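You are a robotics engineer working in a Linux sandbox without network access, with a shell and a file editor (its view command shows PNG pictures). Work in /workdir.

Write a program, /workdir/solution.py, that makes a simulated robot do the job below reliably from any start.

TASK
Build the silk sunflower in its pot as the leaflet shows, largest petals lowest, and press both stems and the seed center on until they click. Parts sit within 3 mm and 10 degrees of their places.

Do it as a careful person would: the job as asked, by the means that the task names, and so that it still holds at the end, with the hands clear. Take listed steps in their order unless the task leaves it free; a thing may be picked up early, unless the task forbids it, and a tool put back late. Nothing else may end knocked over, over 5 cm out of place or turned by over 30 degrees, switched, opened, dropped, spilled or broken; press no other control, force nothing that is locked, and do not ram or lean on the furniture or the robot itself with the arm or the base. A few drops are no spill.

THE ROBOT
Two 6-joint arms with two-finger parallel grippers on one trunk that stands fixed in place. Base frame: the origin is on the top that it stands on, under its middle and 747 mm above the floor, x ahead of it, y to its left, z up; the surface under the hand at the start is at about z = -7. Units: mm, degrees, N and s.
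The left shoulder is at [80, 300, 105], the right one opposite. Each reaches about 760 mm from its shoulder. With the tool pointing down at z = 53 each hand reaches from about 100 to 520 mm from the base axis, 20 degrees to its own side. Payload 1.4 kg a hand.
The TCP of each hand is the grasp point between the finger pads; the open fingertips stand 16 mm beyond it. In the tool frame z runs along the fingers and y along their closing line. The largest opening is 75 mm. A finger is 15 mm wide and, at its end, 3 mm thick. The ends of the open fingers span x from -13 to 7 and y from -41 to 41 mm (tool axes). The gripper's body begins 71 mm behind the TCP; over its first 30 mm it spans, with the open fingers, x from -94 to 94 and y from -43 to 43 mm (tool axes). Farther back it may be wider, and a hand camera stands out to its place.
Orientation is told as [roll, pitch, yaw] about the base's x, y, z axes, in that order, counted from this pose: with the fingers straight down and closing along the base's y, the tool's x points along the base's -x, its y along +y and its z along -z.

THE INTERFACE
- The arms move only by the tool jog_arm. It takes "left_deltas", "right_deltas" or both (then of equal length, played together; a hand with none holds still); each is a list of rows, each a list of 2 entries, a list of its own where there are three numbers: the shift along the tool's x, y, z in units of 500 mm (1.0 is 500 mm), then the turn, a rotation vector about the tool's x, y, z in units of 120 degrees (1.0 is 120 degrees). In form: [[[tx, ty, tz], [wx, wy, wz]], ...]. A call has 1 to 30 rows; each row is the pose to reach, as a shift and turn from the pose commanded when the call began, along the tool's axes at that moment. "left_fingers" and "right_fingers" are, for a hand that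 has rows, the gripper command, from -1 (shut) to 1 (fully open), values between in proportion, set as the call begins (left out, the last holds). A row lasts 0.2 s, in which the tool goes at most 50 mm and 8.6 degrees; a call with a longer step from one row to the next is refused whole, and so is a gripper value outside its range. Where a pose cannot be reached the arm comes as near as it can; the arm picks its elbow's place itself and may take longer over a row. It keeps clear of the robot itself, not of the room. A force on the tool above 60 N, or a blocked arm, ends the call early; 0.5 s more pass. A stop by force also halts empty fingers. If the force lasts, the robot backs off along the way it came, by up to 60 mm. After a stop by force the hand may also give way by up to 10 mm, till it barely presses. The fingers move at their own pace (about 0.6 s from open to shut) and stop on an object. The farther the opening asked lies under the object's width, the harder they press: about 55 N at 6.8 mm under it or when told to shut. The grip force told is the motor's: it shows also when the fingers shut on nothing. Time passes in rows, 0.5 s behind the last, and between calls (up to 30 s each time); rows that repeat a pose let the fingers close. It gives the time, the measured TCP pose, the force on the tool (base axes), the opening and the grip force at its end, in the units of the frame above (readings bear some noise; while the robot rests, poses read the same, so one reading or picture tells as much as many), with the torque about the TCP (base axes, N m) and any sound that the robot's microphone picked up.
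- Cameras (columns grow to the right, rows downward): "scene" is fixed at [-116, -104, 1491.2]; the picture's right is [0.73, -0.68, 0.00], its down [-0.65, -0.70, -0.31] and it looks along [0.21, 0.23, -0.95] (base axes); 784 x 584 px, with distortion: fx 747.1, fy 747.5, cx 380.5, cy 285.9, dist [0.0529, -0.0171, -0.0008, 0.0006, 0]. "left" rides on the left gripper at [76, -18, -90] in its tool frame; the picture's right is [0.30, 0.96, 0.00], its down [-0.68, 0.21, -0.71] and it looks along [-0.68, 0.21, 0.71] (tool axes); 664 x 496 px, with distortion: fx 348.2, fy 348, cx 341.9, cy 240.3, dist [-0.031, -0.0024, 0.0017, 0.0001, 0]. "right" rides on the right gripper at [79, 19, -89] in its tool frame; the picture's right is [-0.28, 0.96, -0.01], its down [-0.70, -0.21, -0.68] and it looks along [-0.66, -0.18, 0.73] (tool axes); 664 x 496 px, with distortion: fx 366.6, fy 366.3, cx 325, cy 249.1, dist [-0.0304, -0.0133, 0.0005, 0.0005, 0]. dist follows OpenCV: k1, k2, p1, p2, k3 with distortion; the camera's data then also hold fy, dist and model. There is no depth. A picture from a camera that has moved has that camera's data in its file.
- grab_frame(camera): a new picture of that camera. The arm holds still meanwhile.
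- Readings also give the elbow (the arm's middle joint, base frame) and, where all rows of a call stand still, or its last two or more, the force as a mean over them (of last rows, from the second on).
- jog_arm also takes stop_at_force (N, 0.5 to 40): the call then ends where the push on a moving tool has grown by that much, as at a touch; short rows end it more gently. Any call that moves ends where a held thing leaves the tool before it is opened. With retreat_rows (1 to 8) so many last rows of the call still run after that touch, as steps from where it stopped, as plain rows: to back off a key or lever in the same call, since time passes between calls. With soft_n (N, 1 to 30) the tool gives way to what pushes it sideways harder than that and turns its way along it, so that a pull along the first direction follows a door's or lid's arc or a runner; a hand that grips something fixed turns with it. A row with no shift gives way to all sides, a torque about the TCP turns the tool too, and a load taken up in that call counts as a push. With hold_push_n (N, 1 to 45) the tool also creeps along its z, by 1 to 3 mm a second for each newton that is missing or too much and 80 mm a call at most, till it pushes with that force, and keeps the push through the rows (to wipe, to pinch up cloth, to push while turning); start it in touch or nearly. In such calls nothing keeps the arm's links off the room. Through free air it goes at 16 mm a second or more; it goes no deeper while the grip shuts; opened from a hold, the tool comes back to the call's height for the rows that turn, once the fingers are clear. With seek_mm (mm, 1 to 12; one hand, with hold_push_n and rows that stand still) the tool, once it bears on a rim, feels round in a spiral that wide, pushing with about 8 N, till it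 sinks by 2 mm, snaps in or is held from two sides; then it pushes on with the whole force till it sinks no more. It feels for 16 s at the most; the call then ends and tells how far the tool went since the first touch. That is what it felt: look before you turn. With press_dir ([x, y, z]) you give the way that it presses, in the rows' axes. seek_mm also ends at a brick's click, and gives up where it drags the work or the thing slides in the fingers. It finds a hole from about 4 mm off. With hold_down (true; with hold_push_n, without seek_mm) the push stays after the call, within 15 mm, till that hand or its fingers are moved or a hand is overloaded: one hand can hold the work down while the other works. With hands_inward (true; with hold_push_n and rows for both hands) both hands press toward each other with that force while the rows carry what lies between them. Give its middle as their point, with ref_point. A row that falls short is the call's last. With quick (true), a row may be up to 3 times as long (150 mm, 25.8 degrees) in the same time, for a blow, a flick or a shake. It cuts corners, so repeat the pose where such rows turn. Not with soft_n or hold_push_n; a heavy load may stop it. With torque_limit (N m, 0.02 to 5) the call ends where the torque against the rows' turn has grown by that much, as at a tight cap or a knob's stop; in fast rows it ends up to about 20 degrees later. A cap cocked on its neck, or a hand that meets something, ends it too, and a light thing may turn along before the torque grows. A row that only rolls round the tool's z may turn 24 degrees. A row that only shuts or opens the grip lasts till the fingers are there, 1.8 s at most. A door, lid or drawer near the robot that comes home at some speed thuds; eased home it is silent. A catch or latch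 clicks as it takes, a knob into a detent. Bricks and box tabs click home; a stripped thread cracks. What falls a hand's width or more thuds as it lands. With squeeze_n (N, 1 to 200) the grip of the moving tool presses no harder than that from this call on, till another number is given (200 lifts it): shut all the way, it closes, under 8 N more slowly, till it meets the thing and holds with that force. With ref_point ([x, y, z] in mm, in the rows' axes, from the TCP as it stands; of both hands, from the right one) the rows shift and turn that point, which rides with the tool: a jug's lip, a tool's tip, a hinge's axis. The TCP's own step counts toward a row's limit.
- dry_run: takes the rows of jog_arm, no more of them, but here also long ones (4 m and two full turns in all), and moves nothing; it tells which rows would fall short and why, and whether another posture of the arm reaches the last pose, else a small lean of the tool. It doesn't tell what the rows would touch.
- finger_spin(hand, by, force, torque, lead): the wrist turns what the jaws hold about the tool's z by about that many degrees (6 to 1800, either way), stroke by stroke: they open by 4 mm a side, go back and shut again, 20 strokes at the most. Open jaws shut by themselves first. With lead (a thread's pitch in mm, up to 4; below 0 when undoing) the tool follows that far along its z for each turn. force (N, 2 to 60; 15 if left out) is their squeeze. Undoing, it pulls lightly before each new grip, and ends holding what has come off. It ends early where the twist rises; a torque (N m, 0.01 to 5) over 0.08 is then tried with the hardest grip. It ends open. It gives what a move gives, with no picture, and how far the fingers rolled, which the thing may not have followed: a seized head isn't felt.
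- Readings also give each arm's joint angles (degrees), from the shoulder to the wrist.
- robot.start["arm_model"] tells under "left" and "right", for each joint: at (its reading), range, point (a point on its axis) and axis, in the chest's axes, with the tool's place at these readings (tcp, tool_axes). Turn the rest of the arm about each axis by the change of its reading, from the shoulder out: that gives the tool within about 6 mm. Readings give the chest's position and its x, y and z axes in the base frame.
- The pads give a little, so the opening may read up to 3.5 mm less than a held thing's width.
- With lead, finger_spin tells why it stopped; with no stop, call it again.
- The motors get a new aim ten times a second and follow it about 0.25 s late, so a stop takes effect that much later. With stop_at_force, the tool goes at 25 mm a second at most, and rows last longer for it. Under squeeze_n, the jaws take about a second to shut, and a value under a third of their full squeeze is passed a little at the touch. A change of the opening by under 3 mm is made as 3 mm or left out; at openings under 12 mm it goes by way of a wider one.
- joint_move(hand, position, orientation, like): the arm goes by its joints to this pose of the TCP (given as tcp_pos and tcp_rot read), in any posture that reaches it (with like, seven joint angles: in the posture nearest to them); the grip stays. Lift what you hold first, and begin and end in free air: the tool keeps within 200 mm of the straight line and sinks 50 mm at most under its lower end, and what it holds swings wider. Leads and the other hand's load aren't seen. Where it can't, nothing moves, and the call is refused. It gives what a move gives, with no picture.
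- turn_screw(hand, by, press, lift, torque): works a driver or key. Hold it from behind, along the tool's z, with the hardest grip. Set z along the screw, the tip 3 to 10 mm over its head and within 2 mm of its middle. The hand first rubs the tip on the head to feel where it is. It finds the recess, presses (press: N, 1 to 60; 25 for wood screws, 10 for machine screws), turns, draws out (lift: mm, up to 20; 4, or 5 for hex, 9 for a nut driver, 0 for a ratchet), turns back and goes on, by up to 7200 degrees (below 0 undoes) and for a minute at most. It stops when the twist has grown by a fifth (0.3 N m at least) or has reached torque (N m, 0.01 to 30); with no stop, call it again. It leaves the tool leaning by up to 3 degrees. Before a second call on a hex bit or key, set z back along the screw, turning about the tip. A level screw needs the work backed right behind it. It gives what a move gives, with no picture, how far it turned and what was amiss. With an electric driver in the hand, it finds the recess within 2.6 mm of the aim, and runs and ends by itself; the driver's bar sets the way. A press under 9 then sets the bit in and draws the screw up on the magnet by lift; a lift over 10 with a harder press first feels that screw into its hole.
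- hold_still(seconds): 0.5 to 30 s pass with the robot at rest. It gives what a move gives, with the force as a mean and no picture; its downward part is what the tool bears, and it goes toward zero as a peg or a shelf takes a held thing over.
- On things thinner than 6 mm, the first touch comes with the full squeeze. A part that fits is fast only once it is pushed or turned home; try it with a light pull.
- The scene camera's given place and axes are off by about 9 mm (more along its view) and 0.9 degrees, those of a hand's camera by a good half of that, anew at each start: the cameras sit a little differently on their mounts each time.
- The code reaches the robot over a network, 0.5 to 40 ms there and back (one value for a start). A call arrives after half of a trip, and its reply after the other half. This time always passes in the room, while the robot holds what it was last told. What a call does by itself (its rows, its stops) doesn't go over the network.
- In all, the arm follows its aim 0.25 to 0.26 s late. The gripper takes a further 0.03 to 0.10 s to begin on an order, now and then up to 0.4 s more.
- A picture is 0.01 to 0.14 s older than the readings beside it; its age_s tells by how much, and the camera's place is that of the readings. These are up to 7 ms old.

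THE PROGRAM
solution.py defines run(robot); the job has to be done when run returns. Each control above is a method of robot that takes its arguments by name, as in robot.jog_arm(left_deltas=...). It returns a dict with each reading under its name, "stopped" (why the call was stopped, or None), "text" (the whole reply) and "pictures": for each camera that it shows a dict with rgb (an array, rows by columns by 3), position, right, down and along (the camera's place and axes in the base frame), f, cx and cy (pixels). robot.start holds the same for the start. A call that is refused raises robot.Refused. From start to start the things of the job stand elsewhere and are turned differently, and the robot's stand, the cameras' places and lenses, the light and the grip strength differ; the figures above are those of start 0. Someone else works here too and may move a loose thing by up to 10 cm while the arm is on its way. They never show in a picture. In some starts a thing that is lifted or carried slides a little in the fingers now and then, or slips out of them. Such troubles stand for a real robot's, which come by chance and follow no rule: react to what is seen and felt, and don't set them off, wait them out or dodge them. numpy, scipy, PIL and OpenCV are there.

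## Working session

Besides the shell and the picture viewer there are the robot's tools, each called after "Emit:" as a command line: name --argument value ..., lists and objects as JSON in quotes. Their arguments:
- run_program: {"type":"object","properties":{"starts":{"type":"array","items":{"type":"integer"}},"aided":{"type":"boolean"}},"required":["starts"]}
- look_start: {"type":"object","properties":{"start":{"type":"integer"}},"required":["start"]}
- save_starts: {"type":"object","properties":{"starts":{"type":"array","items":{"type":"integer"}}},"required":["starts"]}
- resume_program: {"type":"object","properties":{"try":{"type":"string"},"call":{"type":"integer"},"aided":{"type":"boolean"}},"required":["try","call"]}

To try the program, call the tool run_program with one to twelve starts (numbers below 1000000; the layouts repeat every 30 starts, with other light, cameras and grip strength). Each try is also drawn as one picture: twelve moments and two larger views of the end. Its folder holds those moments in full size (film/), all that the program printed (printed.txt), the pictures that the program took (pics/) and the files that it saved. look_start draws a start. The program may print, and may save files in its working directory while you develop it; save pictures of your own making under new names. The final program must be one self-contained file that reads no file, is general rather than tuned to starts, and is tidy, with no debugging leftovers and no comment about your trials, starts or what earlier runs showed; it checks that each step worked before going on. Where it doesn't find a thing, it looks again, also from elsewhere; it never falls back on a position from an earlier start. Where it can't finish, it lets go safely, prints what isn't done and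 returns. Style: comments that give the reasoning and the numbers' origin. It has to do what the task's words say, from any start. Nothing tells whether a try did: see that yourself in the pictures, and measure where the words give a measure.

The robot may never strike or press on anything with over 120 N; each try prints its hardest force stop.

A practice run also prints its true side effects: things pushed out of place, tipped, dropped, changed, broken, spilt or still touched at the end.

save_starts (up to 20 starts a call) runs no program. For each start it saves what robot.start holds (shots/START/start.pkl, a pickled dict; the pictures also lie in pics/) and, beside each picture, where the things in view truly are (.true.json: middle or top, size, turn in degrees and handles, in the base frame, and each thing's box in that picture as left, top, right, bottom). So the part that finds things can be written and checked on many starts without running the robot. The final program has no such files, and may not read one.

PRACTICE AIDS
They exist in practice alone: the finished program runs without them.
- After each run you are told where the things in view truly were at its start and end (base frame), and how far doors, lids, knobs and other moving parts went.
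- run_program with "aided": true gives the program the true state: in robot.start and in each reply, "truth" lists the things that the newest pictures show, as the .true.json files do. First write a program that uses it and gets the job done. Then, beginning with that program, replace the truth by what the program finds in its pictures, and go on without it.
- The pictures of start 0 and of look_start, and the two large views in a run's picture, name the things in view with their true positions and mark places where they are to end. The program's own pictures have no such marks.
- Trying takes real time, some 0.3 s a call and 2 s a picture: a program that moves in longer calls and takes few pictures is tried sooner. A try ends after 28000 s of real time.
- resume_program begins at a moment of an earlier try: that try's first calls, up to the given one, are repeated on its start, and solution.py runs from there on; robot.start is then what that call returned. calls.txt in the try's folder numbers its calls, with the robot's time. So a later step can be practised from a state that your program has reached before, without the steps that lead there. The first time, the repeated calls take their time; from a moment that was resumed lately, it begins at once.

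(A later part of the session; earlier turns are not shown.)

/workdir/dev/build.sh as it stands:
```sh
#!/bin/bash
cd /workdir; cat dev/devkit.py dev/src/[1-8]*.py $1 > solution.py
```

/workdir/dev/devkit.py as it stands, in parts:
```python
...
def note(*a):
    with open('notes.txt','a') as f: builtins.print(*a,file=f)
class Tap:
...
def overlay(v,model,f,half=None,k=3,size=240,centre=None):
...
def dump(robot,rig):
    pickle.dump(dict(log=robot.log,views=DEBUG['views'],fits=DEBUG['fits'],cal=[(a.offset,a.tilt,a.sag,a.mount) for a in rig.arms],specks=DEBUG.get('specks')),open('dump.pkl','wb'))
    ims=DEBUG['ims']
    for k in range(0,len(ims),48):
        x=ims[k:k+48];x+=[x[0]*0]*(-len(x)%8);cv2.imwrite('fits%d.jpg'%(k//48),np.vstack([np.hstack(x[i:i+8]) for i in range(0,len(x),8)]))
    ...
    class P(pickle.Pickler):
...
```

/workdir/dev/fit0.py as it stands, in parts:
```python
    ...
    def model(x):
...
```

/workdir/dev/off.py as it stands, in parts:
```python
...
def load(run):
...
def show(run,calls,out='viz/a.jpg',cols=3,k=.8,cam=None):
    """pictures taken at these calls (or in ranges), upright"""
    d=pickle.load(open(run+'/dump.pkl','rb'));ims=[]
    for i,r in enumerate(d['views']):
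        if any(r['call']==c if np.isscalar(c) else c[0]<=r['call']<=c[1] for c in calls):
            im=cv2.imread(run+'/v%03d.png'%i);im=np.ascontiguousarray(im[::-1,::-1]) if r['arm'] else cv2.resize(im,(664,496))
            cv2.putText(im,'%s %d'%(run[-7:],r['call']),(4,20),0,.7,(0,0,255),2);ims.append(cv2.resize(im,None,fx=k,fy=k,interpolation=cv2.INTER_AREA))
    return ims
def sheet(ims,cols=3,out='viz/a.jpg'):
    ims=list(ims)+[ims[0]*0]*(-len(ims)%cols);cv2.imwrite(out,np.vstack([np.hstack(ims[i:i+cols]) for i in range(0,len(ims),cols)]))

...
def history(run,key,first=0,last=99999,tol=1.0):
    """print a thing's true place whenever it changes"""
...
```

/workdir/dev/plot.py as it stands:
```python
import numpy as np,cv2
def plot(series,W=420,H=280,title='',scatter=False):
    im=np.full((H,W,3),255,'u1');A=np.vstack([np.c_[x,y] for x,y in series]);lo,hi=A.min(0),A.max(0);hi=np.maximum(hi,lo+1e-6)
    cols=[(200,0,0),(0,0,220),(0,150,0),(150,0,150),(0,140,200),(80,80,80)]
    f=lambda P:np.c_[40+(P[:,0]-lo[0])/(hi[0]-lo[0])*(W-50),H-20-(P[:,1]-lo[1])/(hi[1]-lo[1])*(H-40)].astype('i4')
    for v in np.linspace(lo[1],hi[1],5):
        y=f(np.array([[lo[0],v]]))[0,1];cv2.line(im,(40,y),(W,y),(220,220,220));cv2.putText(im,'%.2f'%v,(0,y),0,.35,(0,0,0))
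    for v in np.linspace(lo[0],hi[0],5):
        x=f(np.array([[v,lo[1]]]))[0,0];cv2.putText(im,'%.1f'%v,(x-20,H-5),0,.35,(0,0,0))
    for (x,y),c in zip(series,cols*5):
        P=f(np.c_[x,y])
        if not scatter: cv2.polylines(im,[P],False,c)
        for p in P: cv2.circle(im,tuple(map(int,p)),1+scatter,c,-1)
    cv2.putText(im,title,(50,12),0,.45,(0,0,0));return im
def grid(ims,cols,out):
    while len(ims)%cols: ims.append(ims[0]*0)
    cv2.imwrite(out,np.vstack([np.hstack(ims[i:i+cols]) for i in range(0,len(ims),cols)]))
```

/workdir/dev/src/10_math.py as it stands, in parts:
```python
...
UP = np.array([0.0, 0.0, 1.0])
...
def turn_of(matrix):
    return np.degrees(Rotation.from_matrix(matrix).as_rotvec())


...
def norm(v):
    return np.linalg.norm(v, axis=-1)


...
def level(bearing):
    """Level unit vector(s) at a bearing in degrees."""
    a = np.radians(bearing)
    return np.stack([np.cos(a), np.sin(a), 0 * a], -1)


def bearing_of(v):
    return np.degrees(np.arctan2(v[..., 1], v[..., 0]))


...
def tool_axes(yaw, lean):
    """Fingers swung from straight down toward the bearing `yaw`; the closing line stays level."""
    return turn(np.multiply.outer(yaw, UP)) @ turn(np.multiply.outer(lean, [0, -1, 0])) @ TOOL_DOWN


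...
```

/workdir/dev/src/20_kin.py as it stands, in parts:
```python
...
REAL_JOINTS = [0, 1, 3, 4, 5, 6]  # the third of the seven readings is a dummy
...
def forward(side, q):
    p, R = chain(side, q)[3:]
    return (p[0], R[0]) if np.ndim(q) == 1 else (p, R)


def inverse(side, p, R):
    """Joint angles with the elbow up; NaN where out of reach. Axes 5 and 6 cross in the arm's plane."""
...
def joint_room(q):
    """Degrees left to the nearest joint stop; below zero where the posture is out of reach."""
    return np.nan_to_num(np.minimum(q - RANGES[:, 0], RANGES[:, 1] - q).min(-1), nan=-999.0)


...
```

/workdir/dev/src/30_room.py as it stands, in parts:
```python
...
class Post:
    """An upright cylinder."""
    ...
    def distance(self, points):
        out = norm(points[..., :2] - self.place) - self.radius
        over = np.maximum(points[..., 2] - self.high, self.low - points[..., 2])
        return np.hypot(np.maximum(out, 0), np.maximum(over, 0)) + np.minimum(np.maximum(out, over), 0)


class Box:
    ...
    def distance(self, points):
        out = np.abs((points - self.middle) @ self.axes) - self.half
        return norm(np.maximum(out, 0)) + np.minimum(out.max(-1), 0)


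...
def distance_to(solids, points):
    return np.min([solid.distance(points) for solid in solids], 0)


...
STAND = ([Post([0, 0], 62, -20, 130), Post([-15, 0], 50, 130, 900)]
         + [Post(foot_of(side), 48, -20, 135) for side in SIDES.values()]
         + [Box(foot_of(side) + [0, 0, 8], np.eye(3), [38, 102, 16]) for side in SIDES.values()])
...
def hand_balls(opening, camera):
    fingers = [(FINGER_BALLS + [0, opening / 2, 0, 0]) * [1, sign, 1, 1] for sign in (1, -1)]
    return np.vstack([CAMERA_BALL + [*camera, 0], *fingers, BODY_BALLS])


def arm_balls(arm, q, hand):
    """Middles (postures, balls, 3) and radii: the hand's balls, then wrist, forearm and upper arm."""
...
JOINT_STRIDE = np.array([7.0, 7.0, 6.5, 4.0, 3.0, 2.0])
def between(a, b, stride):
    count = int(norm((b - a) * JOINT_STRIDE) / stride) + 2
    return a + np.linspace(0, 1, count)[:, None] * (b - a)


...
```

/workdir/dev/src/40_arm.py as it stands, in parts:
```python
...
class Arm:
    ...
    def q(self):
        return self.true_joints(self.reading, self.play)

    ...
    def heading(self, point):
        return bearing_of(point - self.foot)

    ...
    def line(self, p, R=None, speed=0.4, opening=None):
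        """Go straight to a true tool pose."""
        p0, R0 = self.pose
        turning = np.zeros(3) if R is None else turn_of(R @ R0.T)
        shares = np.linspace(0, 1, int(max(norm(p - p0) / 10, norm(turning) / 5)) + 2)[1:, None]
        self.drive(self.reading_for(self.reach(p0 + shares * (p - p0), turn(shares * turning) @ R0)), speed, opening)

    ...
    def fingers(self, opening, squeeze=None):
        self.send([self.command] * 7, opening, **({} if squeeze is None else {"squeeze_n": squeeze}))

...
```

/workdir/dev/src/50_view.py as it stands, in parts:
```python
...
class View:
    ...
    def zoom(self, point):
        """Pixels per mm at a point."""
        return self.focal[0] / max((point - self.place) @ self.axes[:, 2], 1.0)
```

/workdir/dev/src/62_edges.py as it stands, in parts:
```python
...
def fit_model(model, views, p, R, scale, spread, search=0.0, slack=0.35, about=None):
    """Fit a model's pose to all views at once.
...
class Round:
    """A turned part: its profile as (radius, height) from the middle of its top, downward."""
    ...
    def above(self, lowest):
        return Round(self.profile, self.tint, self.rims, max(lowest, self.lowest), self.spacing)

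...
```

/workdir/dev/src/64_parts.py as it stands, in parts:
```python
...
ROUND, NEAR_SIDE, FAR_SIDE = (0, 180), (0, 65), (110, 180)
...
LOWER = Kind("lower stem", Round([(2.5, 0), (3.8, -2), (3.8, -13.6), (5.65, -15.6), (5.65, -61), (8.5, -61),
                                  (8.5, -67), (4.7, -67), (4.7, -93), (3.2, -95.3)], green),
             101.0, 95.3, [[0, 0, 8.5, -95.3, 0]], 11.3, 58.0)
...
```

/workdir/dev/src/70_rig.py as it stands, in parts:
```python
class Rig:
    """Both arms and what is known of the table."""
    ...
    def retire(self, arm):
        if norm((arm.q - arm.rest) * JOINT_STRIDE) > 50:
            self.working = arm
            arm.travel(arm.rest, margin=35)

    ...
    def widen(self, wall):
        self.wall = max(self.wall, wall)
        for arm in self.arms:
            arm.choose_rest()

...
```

View /workdir/viz/a.jpg

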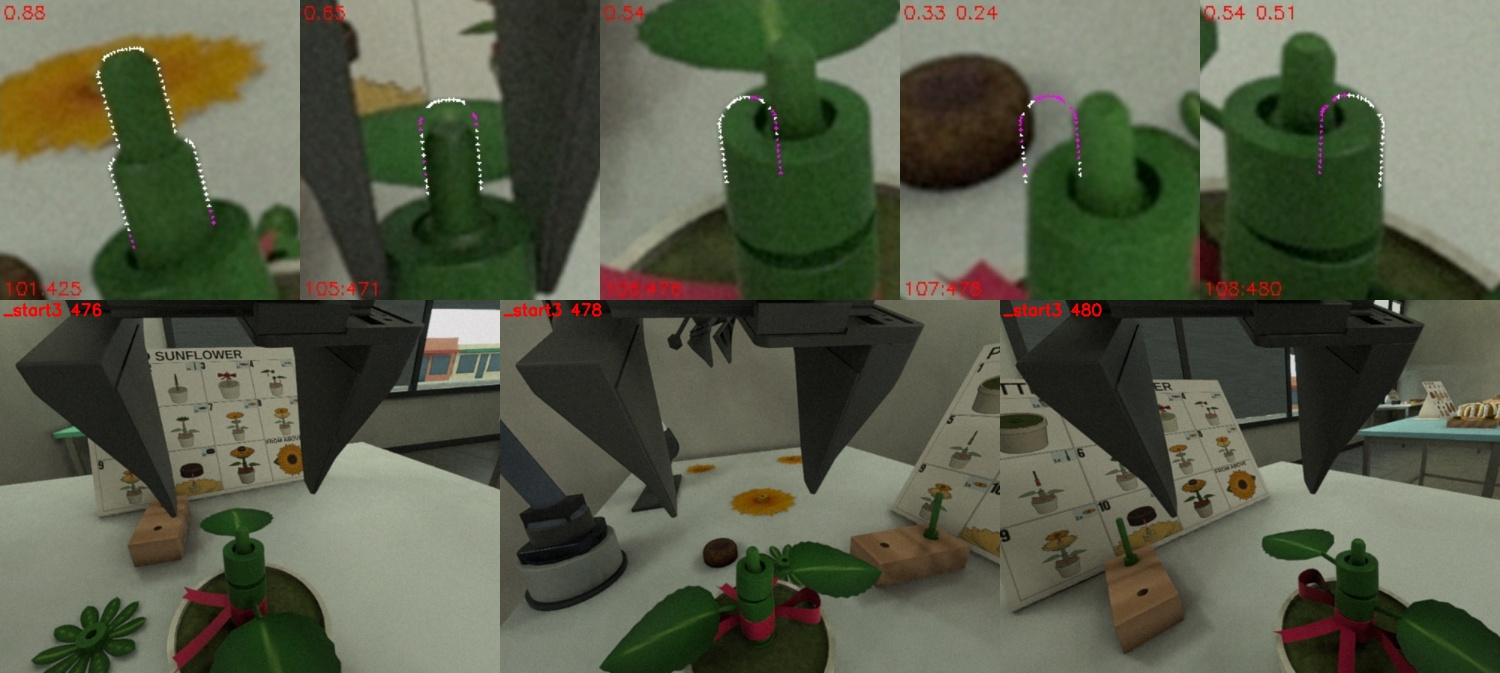

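```bash
cd /workdir && cat > /tmp/a.py <<'E'
exec(open('/workdir/dev/off.py').read())
def capped(top,low=8):
    prof=[pt for pt in LOWER.model.profile if pt[1]>-top]
    return Round(prof+[(prof[-1][0],-top),(11.2,-top),(11.2,-top-15)],green,[(6.05,-top,dark,NEAR_SIDE),(11.2,-top,None,NEAR_SIDE)],-top-low)
ims=[]
for run in ['025_start3','025_start4','025_start10','025_start11','025_start2','025_start24']:
    rig,V,d=load('runs/'+run)
    for n,(call,vi,p,R,scale,spread,a,k,prof,low) in enumerate(d['fits']):
        if len(prof)==10 and -20<low and a and a[0]>=8:
            vs=[V[i] for i in vi]
            f=fit_model(LOWER.model.above(low),vs,p,R,scale,spread,*a)
            m=capped(15.6);g=fit_model(m,vs,p,R,scale,spread,*a)
            h=fit_model(LOWER.model.above(low),vs,g.p,R,scale,spread,0)
            print(run[4:],call,len(vs),np.round(f.shares,2),np.round(g.shares,2),np.round(h.shares,2),(g.p-f.p).round(1),(h.p-f.p).round(1))
            if run.endswith('t3') or len(vs)==2: ims.append(overlay(vs[-1],m,g,half=22*vs[-1].zoom(g.p),centre=g.p-12*UP,size=250))
sheet(ims[:18],6)
E
python3 /tmp/a.py
```

```text
start3 476 1 [0.54] [0.72] [0.32] [ 9.6 -6.8  5.9] [ 9.6 -6.5  4.6]
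start3 478 2 [0.33 0.24] [0.55 0.57] [0.32 0.63] [ 7.6 -7.1  7.1] [ 6.5 -6.6  4.1]
start3 480 2 [0.54 0.51] [0.55 0.43] [0.29 0.89] [10.7 -6.1  2. ] [10.9 -6.5  1.8]
start4 432 1 [0.29] [0.5] [0.44] [11.7  7.8  1.8] [11.3  8.2  2.1]
start4 434 1 [0.85] [0.65] [0.85] [-1.   1.   2.5] [0.2 0.6 0.4]
start4 437 2 [0.83 0.23] [0.68 0.86] [0.83 0.27] [-2.5 -1.   0.8] [0. 0. 0.]
start4 439 2 [0.83 0.66] [0.67 0.68] [0.83 0.66] [-1.1  1.5  2.3] [-0.  0.  0.]
start4 469 1 [0.8] [0.77] [0.78] [-0.8  3.2  2.3] [-0.1  0.8  0.5]
start4 471 2 [0.78 0.76] [0.69 0.71] [0.78 0.76] [-0.6  1.3  1.4] [-0.  0.  0.]
start4 510 1 [0.81] [0.44] [0.79] [ 2.7 -2.6  2.8] [ 0.9 -0.9  0.4]
start4 512 2 [0.79 0.93] [0.38 0.57] [0.79 0.93] [ 0.2 -0.5  0.2] [ 0. -0.  0.]
start10 412 1 [0.68] [0.64] [0.68] [-2.2 -1.1  3.6] [-0.5 -1.2  1. ]
start10 414 2 [0.68 0.79] [0.64 0.48] [0.68 0.79] [-1.9  0.5  2.4] [-0. -0.  0.]
start10 453 1 [0.95] [0.65] [0.95] [-0.4  0.1  0.1] [ 0.9 -0.3 -0.3]
start10 455 2 [0.9 0.8] [0.63 0.4 ] [0.9 0.8] [-0.  -0.3  0.9] [-0.  0.  0.]
start10 491 1 [0.78] [0.61] [0.78] [ 1.2 -0.4 -0.6] [ 2.1 -0.9 -1. ]
start10 493 2 [0.73 0.85] [0.53 0.37] [0.73 0.85] [-0.1  0.2  1.1] [-0. -0.  0.]
start11 466 1 [0.8] [0.79] [0.8] [ 0.1  0.9 -0.7] [ 0.   1.  -0.7]
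start11 468 2 [0.78 0.73] [0.81 0.65] [0.78 0.73] [-0.2 -0.1  0.2] [-0. -0.  0.]
start11 502 1 [0.95] [0.8] [0.95] [-0.7 -0.4  0.3] [ 0.4  0.2 -0.2]
start11 504 2 [0.93 0.86] [0.76 0.62] [0.93 0.86] [-0.4 -0.2  0.3] [-0. -0.  0.]
start2 462 1 [0.86] [0.58] [0.88] [ 2.5  3.9 -3.2] [ 1.7  2.6 -2.4]
start2 464 2 [0.88 0.79] [0.56 0.55] [0.88 0.81] [-0.4 -0.1  0.1] [-0. -0.  0.]
start2 496 1 [0.98] [0.49] [0.98] [-2.7  1.1  1.2] [-0.  0.  0.]
start2 498 2 [0.98 0.98] [0.47 0.5 ] [0.98 0.98] [-0.5  0.   0.1] [-0. -0.  0.]
start24 413 1 [0.88] [0.5] [0.85] [1.5 2.1 0.4] [ 0.9  1.1 -1. ]
start24 415 2 [0.85 0.81] [0.71 0.65] [0.85 0.81] [-1.9  1.6  1.7] [-0.  0.  0.]
start24 447 1 [0.91] [0.55] [0.05] [-2.8  0.3  2.7] [-2.  -0.8  2.2]
start24 449 2 [0.93 0.95] [0.41 0.53] [0.93 0.95] [-1.4  0.4  1.6] [-0. -0.  0.]
```

View /workdir/viz/a.jpg

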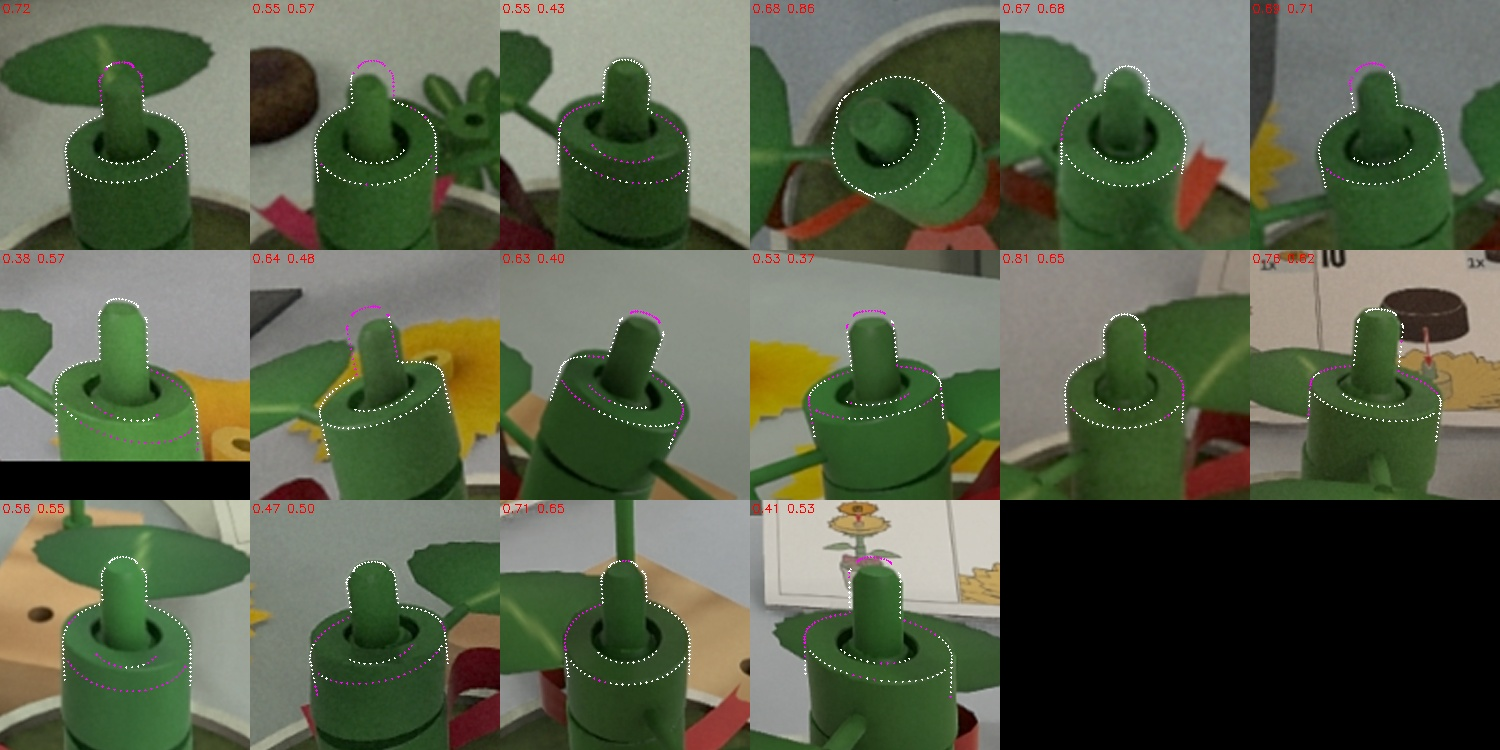

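```bash
cd /workdir && sed -n '/^@5[5-9][0-9]/,$p' runs/025_start2/notes.txt | cut -c1-190 | head -48; cat > /tmp/a.py <<'E'
exec(open('/workdir/dev/off.py').read())
run='runs/025_start2'
history(run,'calyx',550,700,3)
d=pickle.load(open(run+'/dump.pkl','rb'))
print([ (k,d['log'][k][2].get('t')) for k in range(572,584)])
E
python3 /tmp/a.py; grep -l "slipped out\|left the tool\|leaves the tool" runs/*/printed.txt
```

```text
@551
      fit#108 [554] shares [0.98] moved [ 2.79  1.72 -1.16] turn [0.2 0.  0. ] scale 1.031
      fit#109 [556] shares [0.97 0.99] moved [ 0.05 -0.09 -0.22] turn [0.3 0.1 0. ] scale 1.031
calyx left score 7.3 lean 25 yaw 10
      fit#110 [558] shares [0.99] moved [0.38 0.43 0.1 ] turn [0. 0. 0.] scale 1.031
      fit#111 [573] shares [0.91] moved [0.01 1.06 0.61] turn [-0.1 -0.1  0. ] scale 1.031
      fit#112 [573] shares [0.93] moved [0.01 1.04 0.63] turn [-0.6 -0.7 -0. ] scale 1.030
@573
      fit#113 [576] shares [0.98] moved [-1.19  0.1   1.16] turn [-0.5  0.1  0. ] scale 1.031
      fit#114 [578] shares [0.98 0.9 ] moved [ 0.96  0.5  -0.2 ] turn [-0.1 -0.3  0. ] scale 1.031
      fit#115 [580] shares [0.71] moved [ 0.23  0.45 -0.33] turn [-0.1  0.   0. ] scale 1.031
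      fit#116 [580] shares [0.88] moved [ 0.17  0.32 -0.46] turn [-4.4  0.8 -0. ] scale 1.031
The calyx has slid in the fingers.
   [581] ['heard: thud', 'stopped in row 4 (left hand): the held thing left the tool; the commanded pose is now the measured one']
Trouble: the left arm fell short (stopped in row 4 (left hand): the held thing left the tool; the commanded pose is now the measured one) 581
The calyx has slipped out of the fingers.
@583
   spot v122 l 
   spot v123 l small(34,116)0.80/0.7 leaf(336,-401)0.78/0.5
   spot v124 r 
   spot v125 r 
   spot v126 l large(346,256)1.01/0.9
   spot v127 l leaf(304,-421)0.70/0.7
   spot v128 r 
   spot v129 r 
   spot v130 S small(256,431)1.00/1.0 large(346,261)0.99/1.0 middl(26,131)0.92/0.9
   spot v131 r 
   spot v132 l 
   spot v133 S small(256,431)1.00/1.0 middl(31,131)0.99/0.9 small(344,294)0.75/1.0
   spot v134 l large(344,254)1.00/1.0 small(254,426)0.91/0.7 small(34,149)0.63/0.4
   spot v135 l large(344,256)1.00/1.0 leaf(64,-144)0.92/0.7 seed (89,-51)0.73/0.8 seed (346,61)0.69/0.4
   spot v136 r calyx(89,-104)1.02/1.0 pot(221,49)0.72/0.4 stem (384,39)0.62/0.3
      fit#117 [618] shares [0.35] moved [ 3.81 -2.4   2.08] turn [0. 0. 0.] scale 1.031
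      fit#118 [620] shares [0.45] moved [ 7.21  1.37 -2.22] turn [0.1 0.1 0. ] scale 1.031
Trouble: the calyx is not where it was 620
@620
   spot v139 r calyx(89,-104)1.01/1.0 stem (381,39)0.77/0.3
      fit#119 [624] shares [0.42] moved [ 6.89  1.84 -0.81] turn [0. 0. 0.] scale 1.031
      fit#120 [626] shares [0.47] moved [ 2.41 -0.97  0.4 ] turn [ 0.1 -0.   0. ] scale 1.031
Trouble: the calyx is not where it was 626
@626
   spot v142 r calyx(89,-104)1.00/1.0 large(344,256)0.94/0.6
      fit#121 [630] shares [0.53] moved [ 2.28 -1.03  1.36] turn [0.1 0.  0. ] scale 1.031
      fit#122 [632] shares [0.42] moved [ 3.61 -1.69  2.32] turn [0.1 0.  0. ] scale 1.031
Trouble: the calyx is not where it was 632
@632
   spot v145 r calyx(89,-104)1.01/1.0 middl(346,269)0.84/0.7
      fit#123 [636] shares [0.45] moved [ 5.25 -0.8   1.21] turn [0. 0. 0.] scale 1.031
550 green calyx [600.0, 417.0, -5.0] [87.0, 83.0, 10.0] -99.0 [-11.0, 0.0]
572 green calyx [602.0, 419.0, 33.0] [87.0, 83.0, 10.0] -99.0 [25.0, 40.0]
574 green calyx [341.0, -13.0, 201.0] [87.0, 83.0, 10.0] -113.0 [187.0, 215.0]
575 green calyx [262.0, -22.0, 172.0] [87.0, 83.0, 10.0] -121.0 [162.0, 182.0]
577 green calyx [178.0, -21.0, 175.0] [87.0, 83.0, 10.0] -176.0 [166.0, 184.0]
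579 green calyx [233.0, 44.0, 232.0] [87.0, 83.0, 10.0] -163.0 [224.0, 240.0]
581 green calyx [100.0, -112.0, 5.0] [87.0, 83.0, 10.0] -39.0 [-11.0, 21.0]
[(572, 838.6), (573, None), (574, 845.4), (575, 847.1), (576, None), (577, 851.4), (578, None), (579, 857.6), (580, None), (581, 859.7), (582, 861.6), (583, 863.8)]
runs/021_start2/printed.txt
runs/025_start2/printed.txt
```

```bash
cd /workdir && grep -n -B3 -A3 "left the tool" runs/021_start2/printed.txt | cut -c1-200 | head -12; cat > /tmp/a.py <<'E'
exec(open('/workdir/dev/off.py').read())
run='runs/025_start2'
d=pickle.load(open(run+'/dump.pkl','rb'))
print(np.array(d['log'][581][1]['left_deltas']).reshape(-1,6)*[500,500,500,120,120,120])
print(d['log'][581][2]['text'][:600])
sheet(show(run,[580,(614,626)],k=.75)[:6],3)
E
python3 /tmp/a.py
```

```text
21-Trouble: the calyx is not where it was 672
22-Trouble: the calyx is not where it was 680
23-calyx: 1.0 mm high, 0 degrees askew, leans 1 [-5.1  1.3] 688
24:   [707] ['stopped in row 4 (left hand): the held thing left the tool; the commanded pose is now the measured one']
25:Trouble: the left arm fell short (stopped in row 4 (left hand): the held thing left the tool; the commanded pose is now the measured one) 707
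26-The large petal ring slipped out of the fingers.
27-Traceback (most recent call last):
28-  File "solution.py", line 1613, in take_stock
[[  -2.66    1.44   -6.6     0.13   -1.6    -0.31]
 [  -8.2     4.72  -22.14    0.38   -5.27   -0.97]
 [ -13.94    8.71  -42.3     0.61   -9.84   -1.72]
 [ -18.26   12.45  -62.87    0.74  -14.34   -2.35]
 [ -21.15   15.87  -83.74    0.78  -18.77   -2.88]
 [ -22.64   18.9  -104.82    0.73  -23.12   -3.31]
 [ -22.81   21.17 -123.11    0.58  -26.83   -3.6 ]
 [ -22.47   18.5  -101.93    0.24  -22.73   -3.15]
 [ -20.75   15.26  -80.9    -0.24  -18.6    -2.53]
 [ -17.63   11.56  -60.1    -0.85  -14.42   -1.73]
 [ -13.1     7.49  -39.64   -1.6   -10.2    -0.75]
 [  -7.15    3.13  -19.61   -2.5    -5.94    0.42]
 [  -1.76   -0.27   -4.92   -3.27   -2.72    1.43]
 [   0.21   -1.41   -0.11   -3.55   -1.64    1.8 ]
 [   0.21   -1.41   -0.11   -3.55   -1.64    1.8 ]]
t: 859.7
left_tcp_pos: [229.0, 59.0, 300.0]
left_tcp_rot: [-4.3, -37.3, -48.8]
left_force: [-1.3, 0.6, -0.3]
left_ft_torque: [-0.04, -0.01, 0.03]
left_gripper_width: 0.0
left_grasp_force: 25.8
left_joint angles: [53.6, -8.5, 0.0, 75.4, 75.6, 88.6, 3.8]
left_elbow: [49.0, 314.9, 365.9]
right_tcp_pos: [166.8, -497.7, 321.7]
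right_tcp_rot: [-7.4, -45.6, -53.3]
right_force: [0.3, 0.7, -1.0]
right_ft_torque: [0.0, 0.0, -0.01]
right_gripper_width: 75.2
right_grasp_force: 0.0
right_joint angles: [-58.0, -26.1, 0.0, 85.0, 75.2, 94.0, -3.3]
right_elbow: [9.1, -218.0, 341.7]
left joints allow a turn abo
```

View /workdir/viz/a.jpg

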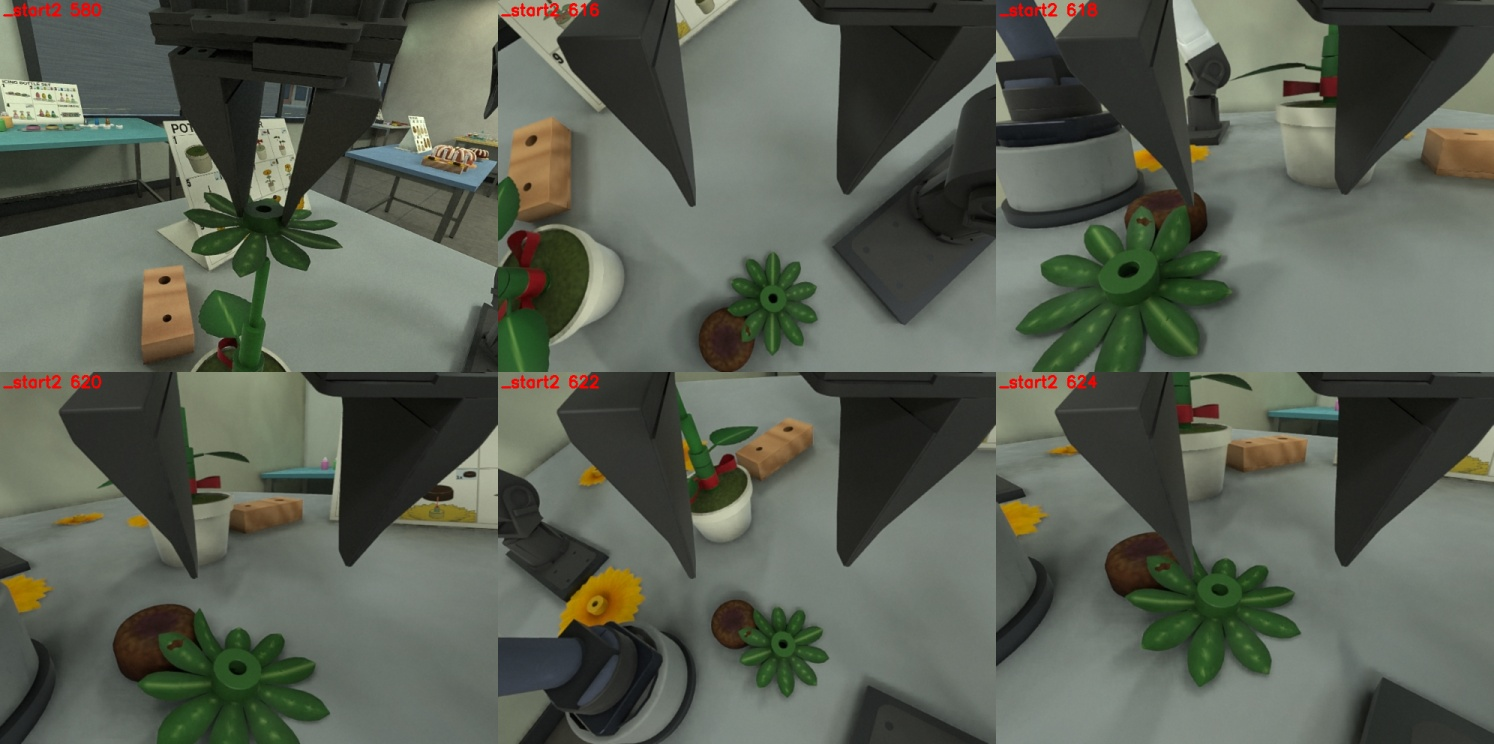

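```bash
cd /workdir && grep -n "robot's body\|blocked" runs/025_start24/printed.txt runs/025_start2/printed.txt | cut -c1-260 | head -8; grep -n "small petal ring \(left\|right\)" runs/025_start24/notes.txt | head -4; cat > /tmp/a.py <<'E'
exec(open('/workdir/dev/off.py').read())
for run in sorted(glob.glob('runs/0[12]*')):
    if not os.path.exists(run+'/dump.pkl'): continue
    t=open(run+'/printed.txt').read()
    if "robot's body" not in t and 'arm was blocked' not in t: continue
    d=pickle.load(open(run+'/dump.pkl','rb'));rig=Rig(types.SimpleNamespace(start=d['log'][0][2]));n=0
    for k,(name,kw,rep,tag) in enumerate(d['log']):
        if name=='jog_arm' and ("robot's body" in rep['text'] or 'blocked' in rep['text']) and n<7:
            n+=1;rig.note(rep);a=[a for a in rig.arms if a.name+'_deltas' in kw][0];h=hand_balls(a.width,a.told_mount[0]);m,r=arm_balls(a,a.reading,h);m=m[0];c=len(h)
            own=norm(m[:c,None]-m[None,-5:])-r[:c,None]-r[-5:];st=np.array([s.distance(m)-r for s in STAND])
            print(run[5:],k,a.name[0],'body' if "body" in rep['text'] else 'blk',a.reading.round(0),'own %.0f'%own.min(),np.unravel_index(own.argmin(),own.shape)[0],'stand %.0f'%st.min(),[int(x) for x in np.unravel_index(st.argmin(),st.shape)],'cam',(m[0]-a.foot).round(0),'%.0f'%(Post(a.foot,85,60,170).distance(m[0])-19),rep[a.name+'_tcp_pos'])
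E
python3 /tmp/a.py
```

```text
runs/025_start24/printed.txt:2:   blocked (0, 0) [2.1 0.8 0.2] 565
runs/025_start24/printed.txt:3:   [765] ["right hand out of reach, approached as far as the arm can: row 19 (row 19: the arm would meet the robot's body; short by 7.0 mm and 2.0 degrees)"]
runs/025_start24/printed.txt:5:   [773] ["right hand out of reach, approached as far as the arm can: row 3 (row 3: the arm would meet the robot's body; short by 10.0 mm and 0.0 degrees)"]
runs/025_start24/printed.txt:7:   [781] ["right hand out of reach, approached as far as the arm can: row 3 (row 3: the arm would meet the robot's body; short by 10.0 mm and 0.0 degrees)"]
runs/025_start24/printed.txt:9:   [789] ["right hand out of reach, approached as far as the arm can: row 3 (row 3: the arm would meet the robot's body; short by 10.0 mm and 0.0 degrees)"]
runs/025_start24/printed.txt:11:   [797] ["right hand out of reach, approached as far as the arm can: row 3 (row 3: the arm would meet the robot's body; short by 10.0 mm and 0.0 degrees)"]
runs/025_start24/printed.txt:13:   [805] ["right hand out of reach, approached as far as the arm can: row 2 (row 2: the arm would meet the robot's body; short by 6.0 mm and 0.0 degrees)"]
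runs/025_start24/printed.txt:15:   [813] ["right hand out of reach, approached as far as the arm can: row 3 (row 3: the arm would meet the robot's body; short by 6.0 mm and 1.0 degrees)"]
281:small petal ring right score 6.1 lean 35 yaw 50
288:small petal ring right score 6.1 lean 35 yaw 50
295:small petal ring right score 6.1 lean 35 yaw 50
302:small petal ring right score 6.1 lean 35 yaw 50
019_start24 3 l blk [-35. -16.  98.  74.  72.  -7.] own 84 0 stand 65 [2, 43] cam [ 95.  49. 283.] 96 [278.2, 398.3, 216.8]
025_start2 676 l body [80. 39. 63. 62. 93. 43.] own 227 0 stand 28 [1, 40] cam [ -33. -403.  161.] 300 [120.4, -169.5, 77.6]
025_start24 765 r body [ 82. -25. 143.  55.  99.  52.] own 134 32 stand 23 [5, 12] cam [-89. 124. 127.] 49 [73.8, -145.2, 37.8]
025_start24 773 r body [101. -42. 153.  50. 115.  47.] own 121 32 stand 32 [3, 35] cam [-89.  66.  83.] 7 [71.9, -151.7, 34.3]
025_start24 781 r body [102. -42. 153.  49. 115.  47.] own 122 32 stand 32 [5, 15] cam [-90.  67.  81.] 8 [70.5, -150.6, 33.2]
025_start24 789 r body [102. -42. 153.  50. 115.  47.] own 122 32 stand 32 [3, 35] cam [-90.  65.  84.] 7 [70.4, -152.3, 34.3]
025_start24 797 r body [103. -42. 152.  51. 115.  48.] own 122 32 stand 33 [3, 35] cam [-92.  65.  86.] 9 [68.4, -152.0, 36.6]
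025_start24 805 r body [103. -43. 152.  52. 115.  48.] own 120 32 stand 32 [3, 35] cam [-93.  63.  86.] 8 [68.2, -153.8, 37.3]
025_start24 813 r body [102. -43. 154.  49. 115.  46.] own 122 32 stand 31 [5, 15] cam [-90.  66.  80.] 7 [70.8, -150.3, 32.2]
```

```bash
cd /workdir && cat > /tmp/a.py <<'E'
exec(open('/workdir/dev/off.py').read())
G=dict(cam=[0],tip=[1,2,3,11,12,13],fing=[4,5,6,14,15,16],carr=[7,8,9,10,17,18,19,20],body=list(range(21,30)),mot=[30,31,32],brk=[33,34,35],wri=[36,37],fore=list(range(38,43)))
low=np.full((6,len(G)),999.);
for run in sorted(glob.glob('runs/0[12]*')):
    if not os.path.exists(run+'/dump.pkl'): continue
    d=pickle.load(open(run+'/dump.pkl','rb'));rig=Rig(types.SimpleNamespace(start=d['log'][0][2]))
    for k,(name,kw,rep,tag) in enumerate(d['log']):
        if name=='jog_arm':
            a=[a for a in rig.arms if a.name+'_deltas' in kw][0];q=np.array(rep[a.name+'_joint angles'])[REAL_JOINTS];h=hand_balls(rep[a.name+'_gripper_width'],a.told_mount[0]);m,r=arm_balls(a,q,h);m=m[0]
            st=np.array([s.distance(m)-r for s in STAND]);x=np.stack([st[:,i].min(1) for i in G.values()],1)
            if "robot's body" in rep['text'] or 'blocked' in rep['text']:
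                if k in (676,765,773) or 'blocked' in rep['text']: print(run,k,rep['stopped'],q,rep[a.name+'_force'],[(int(i),list(G)[j],round(x[i,j])) for i,j in np.argwhere(x<50)])
            elif not (run.endswith('025_start24') and k>764): low=np.minimum(low,x)
print(list(G));print(low.round())
E
python3 /tmp/a.py | cut -c1-330
```

```text
runs/019_start24 3 stopped in row 12 (left hand): the arm was blocked (forearm on something outside); the commanded pose is now the measured one [-35.4 -15.6  98.4  74.4  71.8  -7.4] [0.8, -3.5, -3.4] []
runs/025_start2 676 None [80.2 38.8 63.1 62.3 93.4 43.5] [0.1, 2.7, -0.1] [(0, 'cam', 35), (1, 'cam', 41), (1, 'fore', 28), (3, 'fing', 39), (3, 'carr', 33)]
runs/025_start24 765 None [ 82.  -24.8 142.7  55.4  99.2  52.3] [1.0, -0.6, 1.9] [(0, 'fing', 42), (0, 'carr', 31), (1, 'wri', 37), (3, 'carr', 46), (5, 'tip', 23), (5, 'fing', 29)]
runs/025_start24 773 None [101.5 -42.3 153.2  49.8 114.9  46.7] [-0.5, -1.1, 1.7] [(0, 'carr', 44), (0, 'body', 46), (1, 'wri', 40), (3, 'cam', 44), (3, 'carr', 44), (3, 'body', 40), (3, 'brk', 32), (5, 'tip', 34), (5, 'fing', 32), (5, 'carr', 43)]
runs/025_start24 815 stopped in row 9 (right hand): the arm was blocked (arm near the robot's body); the commanded pose is now the measured one [ 85.9 -34.5 144.9  57.7 106.4  67. ] [1.3, 0.6, 1.3] [(0, 'fing', 47), (0, 'carr', 37), (1, 'wri', 42), (3, 'fing', 48), (3, 'carr', 33), (3, 'body', 49), (5, 'tip', 24), (5, 'fing', 35
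runs/025_start24 821 stopped in row 11 (right hand): the arm was blocked (arm near the robot's body); the commanded pose is now the measured one [ 95.  -36.5 140.9  62.6 110.4  64.9] [0.7, -0.3, -1.8] [(0, 'fing', 42), (0, 'carr', 34), (1, 'wri', 28), (3, 'fing', 47), (3, 'carr', 32), (3, 'body', 47), (5, 'tip', 45)]
runs/025_start24 865 stopped in row 8 (right hand): the arm was blocked (arm near the robot's body); the commanded pose is now the measured one [ 83.5 -33.4 143.4  60.7 109.9  58.2] [-1.3, -0.3, -0.7] [(1, 'wri', 47), (3, 'fing', 43), (3, 'carr', 30), (3, 'body', 43), (5, 'tip', 32), (5, 'fing', 46)]
['cam', 'tip', 'fing', 'carr', 'body', 'mot', 'brk', 'wri', 'fore']
[[ 10.  36.  28.  17.  32.  49.  38.  77.  77.]
 [ 17.  32.  28.  22.  25.  36.  38.  23.  17.]
 [ 47.  66.  47.  32.  34.  51.  45.  84.  87.]
 [ 16.  52.  41.  14.  27.  62.  40.  57.  82.]
 [ 28.  38.  22.  28.  47.  81.  65. 161. 197.]
 [ 34.  24.  28.  45.  65.  95.  64. 153. 194.]]
```

View /workdir/runs/025_start24/film.png

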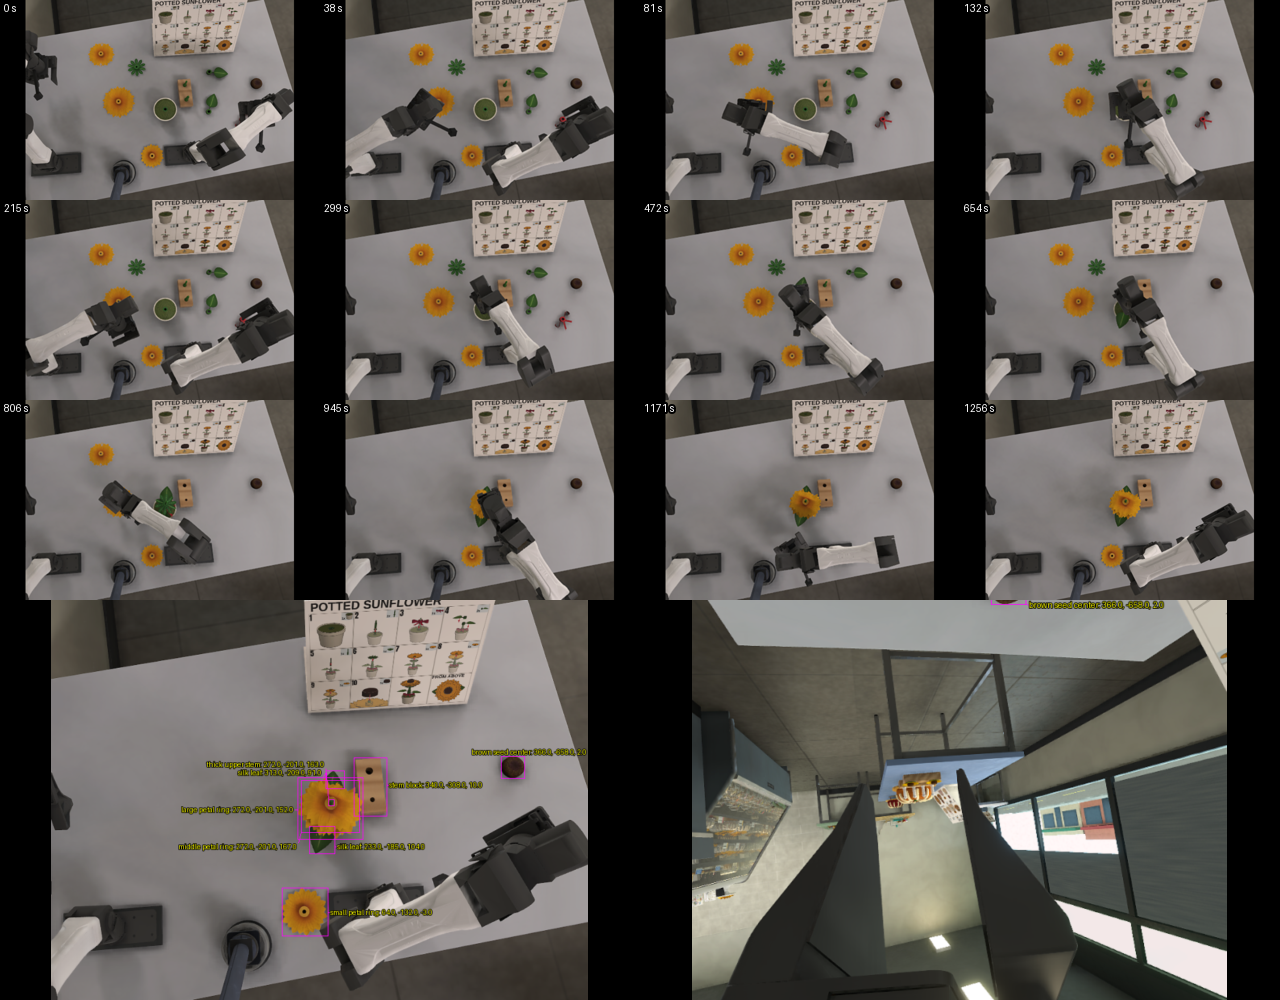

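```bash
cd /workdir && cat > dev/e10.py <<'E'


def run(robot):
    rig=Rig(robot);rng=rig.rng;out=[];t0=time.time()
    for arm in rig.arms[::-1]:
        n=60000;P=np.c_[rng.uniform(-30,260,n),rng.uniform(-560,560,n),rng.uniform(10,200,n)*rng.uniform(.1,1,n)+10]
        R=tool_axes(bearing_of(P-arm.foot)+rng.uniform(-115,115,n),rng.uniform(-5,52,n));q=inverse(arm.side,P,R);ok=joint_room(q)>2;P,R,q=P[ok],R[ok],q[ok]
        h=hand_balls(75,arm.told_mount[0]);m,r=arm_balls(arm,q,h);g=(distance_to(STAND,m)-r).min(1);ok=np.flatnonzero((g>5)&(g<50)&((m[...,2]-r).min(1)>0))[:6]
        p0,R0=arm.command
        for k in ok:
            rep=robot.dry_run(**{arm.name+'_deltas':[[(R0.T@(P[k]-p0)/500).tolist(),(turn_of(R0.T@R[k])/120).tolist()]]})
            if arm.side<0: print(g[k].round(),P[k].round(),rep['text'][:330],list(rep) if k==ok[0] else '',round(time.time()-t0,1))
E
dev/build.sh dev/e10.py
```

```text
(no output)
```

Emit:
run_program --starts '[24]' --aided true

```text
start 24: the program ran to its end; ended at 2 s after 12 calls; force stops 0; side effects: none; picture: runs/026_start24/film.png
truly, at the start (base frame, mm): weighted cream planter middle [263.0, -206.0, 26.0], turned 26.0 degrees; red bow collar middle [187.0, -576.0, 0.0], turned -45.0 degrees; silk leaf middle [283.0, -429.0, 0.0], turned -25.0 degrees; silk leaf middle [434.0, -478.0, 0.0], turned -98.0 degrees; green calyx middle [492.0, -87.0, -4.0], turned 72.0 degrees; large petal ring middle [325.0, 8.0, -3.0], turned -100.0 degrees; middle petal ring middle [573.0, 84.0, -2.0], turned -95.0 degrees; small petal ring middle [64.0, -132.0, -3.0], turned 38.0 degrees; long lower stem middle [306.0, -308.0, 47.0], turned 26.0 degrees; thick upper stem middle [375.0, -308.0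, 45.0], turned 127.0 degrees; brown seed center middle [366.0, -658.0, 2.0], turned -9.0 degrees; stem block middle [340.0, -308.0, 10.0], turned -90.0 degrees
truly, at the end (base frame, mm): weighted cream planter middle [263.0, -206.0, 26.0], turned 26.0 degrees; red bow collar middle [187.0, -576.0, 0.0], turned -45.0 degrees; silk leaf middle [283.0, -429.0, 0.0], turned -25.0 degrees; silk leaf middle [434.0, -478.0, 0.0], turned -98.0 degrees; green calyx middle [492.0, -87.0, -4.0], turned 72.0 degrees; large petal ring middle [325.0, 8.0, -3.0], turned -100.0 degrees; middle petal ring middle [573.0, 84.0, -2.0], turned -95.0 degrees; small petal ring middle [64.0, -132.0, -3.0], turned 38.0 degrees; long lower stem middle [306.0, -308.0, 47.0], turned 26.0 degrees; thick upper stem middle [375.0, -308.0, 45.0], turned 127.0 degrees; brown seed center middle [366.0, -658.0, 2.0], turned -9.0 degrees; stem block middle [340.0, -308.0, 10.0], turned -90.0 degrees
33.0 [155. 217.  55.] right hand would fall short: row 1 (row 1: the arm would meet the robot's body; short by 510.0 mm and 71.0 degrees; another posture of the arm reaches the last pose) ['stopped', 'text', 'right hand would fall short', 'truth', 'pictures'] 1.3
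22.0 [ 128. -165.   91.] right hand would fall short: row 1 (row 1: the arm would meet the robot's body; short by 182.0 mm and 22.0 degrees; another posture of the arm reaches the last pose)  1.4
37.0 [ 241. -178.   76.] right hand would fall short: row 1 (row 1: the arm would meet the robot's body; short by 183.0 mm and 25.0 degrees; another posture of the arm reaches the last pose)  1.5
47.0 [159.  43.  56.] right hand would fall short: row 1 (row 1: the arm would meet the robot's body; short by 380.0 mm and 9.0 degrees; another posture of the arm reaches the last pose)  1.7
24.0 [  83. -517.   31.] right hand would fall short: row 1 (row 1: the arm would meet the robot's body; short by 4.0 mm and 2.0 degrees; no clear posture reaches the last pose from here; it does with the tool turned by [5.0, 13.0, -6.0] degrees about the base axes)  1.8
49.0 [ 179. -432.   45.] every row is in reach  1.8
```

```bash
cd /workdir && cat > dev/e10.py <<'E'


def run(robot):
    rig=Rig(robot);rng=rig.rng;out=[];rig.widen(450)
    for arm in rig.arms:
        p,_=arm.pose;arm.line(p-60*level(arm.heading(p))+50*UP,tool_axes(arm.heading(p),10));rig.retire(arm)
    for arm,w,count in ((rig.arms[1],75,700),(rig.arms[1],39,700),(rig.arms[0],39,400)):
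        arm.fingers(w)
        n=150000;P=np.c_[rng.uniform(-30,300,n),rng.uniform(-520,520,n),rng.uniform(10,250,n)*rng.uniform(.1,1,n)+10]
        R=tool_axes(bearing_of(P-arm.foot)+rng.uniform(-115,115,n),rng.uniform(-10,52,n));q=inverse(arm.side,P,R);ok=joint_room(q)>2;q=q[ok][:25000]
        h=hand_balls(w,arm.told_mount[0])
        def gap(q):
            m,r=arm_balls(arm,q,h);return (distance_to(STAND,m)-r).min(1)
        g=np.concatenate([gap(c) for c in np.array_split(q,20)]);bad=q[(g>-15)&(g<5)];good=q[(g>65)&(g<110)]
        p0,R0=arm.command;q0=inverse(arm.side,p0,R0);k=0
        for b in bad:
            a=good[norm((good-b)*JOINT_STRIDE).argmin()]
            if norm((a-b)*JOINT_STRIDE)>200 or gap(between(q0,a,20)).min()<55: continue
            Q=np.vstack([np.linspace(q0,a,11)[1:],np.linspace(a,b,21)[1:]]);pp,RR=forward(arm.side,Q)
            try: rep=robot.dry_run(**{arm.name+'_deltas':[[(R0.T@(p-p0)/500).tolist(),(turn_of(R0.T@R)/120).tolist()] for p,R in zip(pp,RR)]})
            except robot.Refused as e: continue
            out.append((arm.side,w,arm.told_mount[0],Q,rep['text']));k+=1
            if k>=count: break
    pickle.dump(out,open('guard.pkl','wb'));print(len(out),out[0][-1][:200])
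E
dev/build.sh dev/e10.py
```

```text
(no output)
```

Emit:
run_program --starts '[24]' --aided true

```text
start 24: the program ran to its end; ended at 60 s after 1807 calls; force stops 0; side effects: none; picture: runs/027_start24/film.png
truly, at the start (base frame, mm): weighted cream planter middle [263.0, -206.0, 26.0], turned 26.0 degrees; red bow collar middle [187.0, -576.0, 0.0], turned -45.0 degrees; silk leaf middle [283.0, -429.0, 0.0], turned -25.0 degrees; silk leaf middle [434.0, -478.0, 0.0], turned -98.0 degrees; green calyx middle [492.0, -87.0, -4.0], turned 72.0 degrees; large petal ring middle [325.0, 8.0, -3.0], turned -100.0 degrees; middle petal ring middle [573.0, 84.0, -2.0], turned -95.0 degrees; small petal ring middle [64.0, -132.0, -3.0], turned 38.0 degrees; long lower stem middle [306.0, -308.0, 47.0], turned 26.0 degrees; thick upper stem middle [375.0, -308.0, 45.0], turned 127.0 degrees; brown seed center middle [366.0, -658.0, 2.0], turned -9.0 degrees; stem block middle [340.0, -308.0, 10.0], turned -90.0 degrees
truly, at the end (base frame, mm): weighted cream planter middle [263.0, -206.0, 26.0], turned 26.0 degrees; red bow collar middle [187.0, -576.0, 0.0], turned -45.0 degrees; silk leaf middle [283.0, -429.0, 0.0], turned -25.0 degrees; silk leaf middle [434.0, -478.0, 0.0], turned -98.0 degrees; green calyx middle [492.0, -87.0, -4.0], turned 72.0 degrees; large petal ring middle [325.0, 8.0, -3.0], turned -100.0 degrees; middle petal ring middle [573.0, 84.0, -2.0], turned -95.0 degrees; small petal ring middle [64.0, -132.0, -3.0], turned 38.0 degrees; long lower stem middle [306.0, -308.0, 47.0], turned 26.0 degrees; thick upper stem middle [375.0, -308.0, 45.0], turned 127.0 degrees; brown seed center middle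 [366.0, -658.0, 2.0], turned -9.0 degrees; stem block middle [340.0, -308.0, 10.0], turned -90.0 degrees
1800 every row is in reach
```

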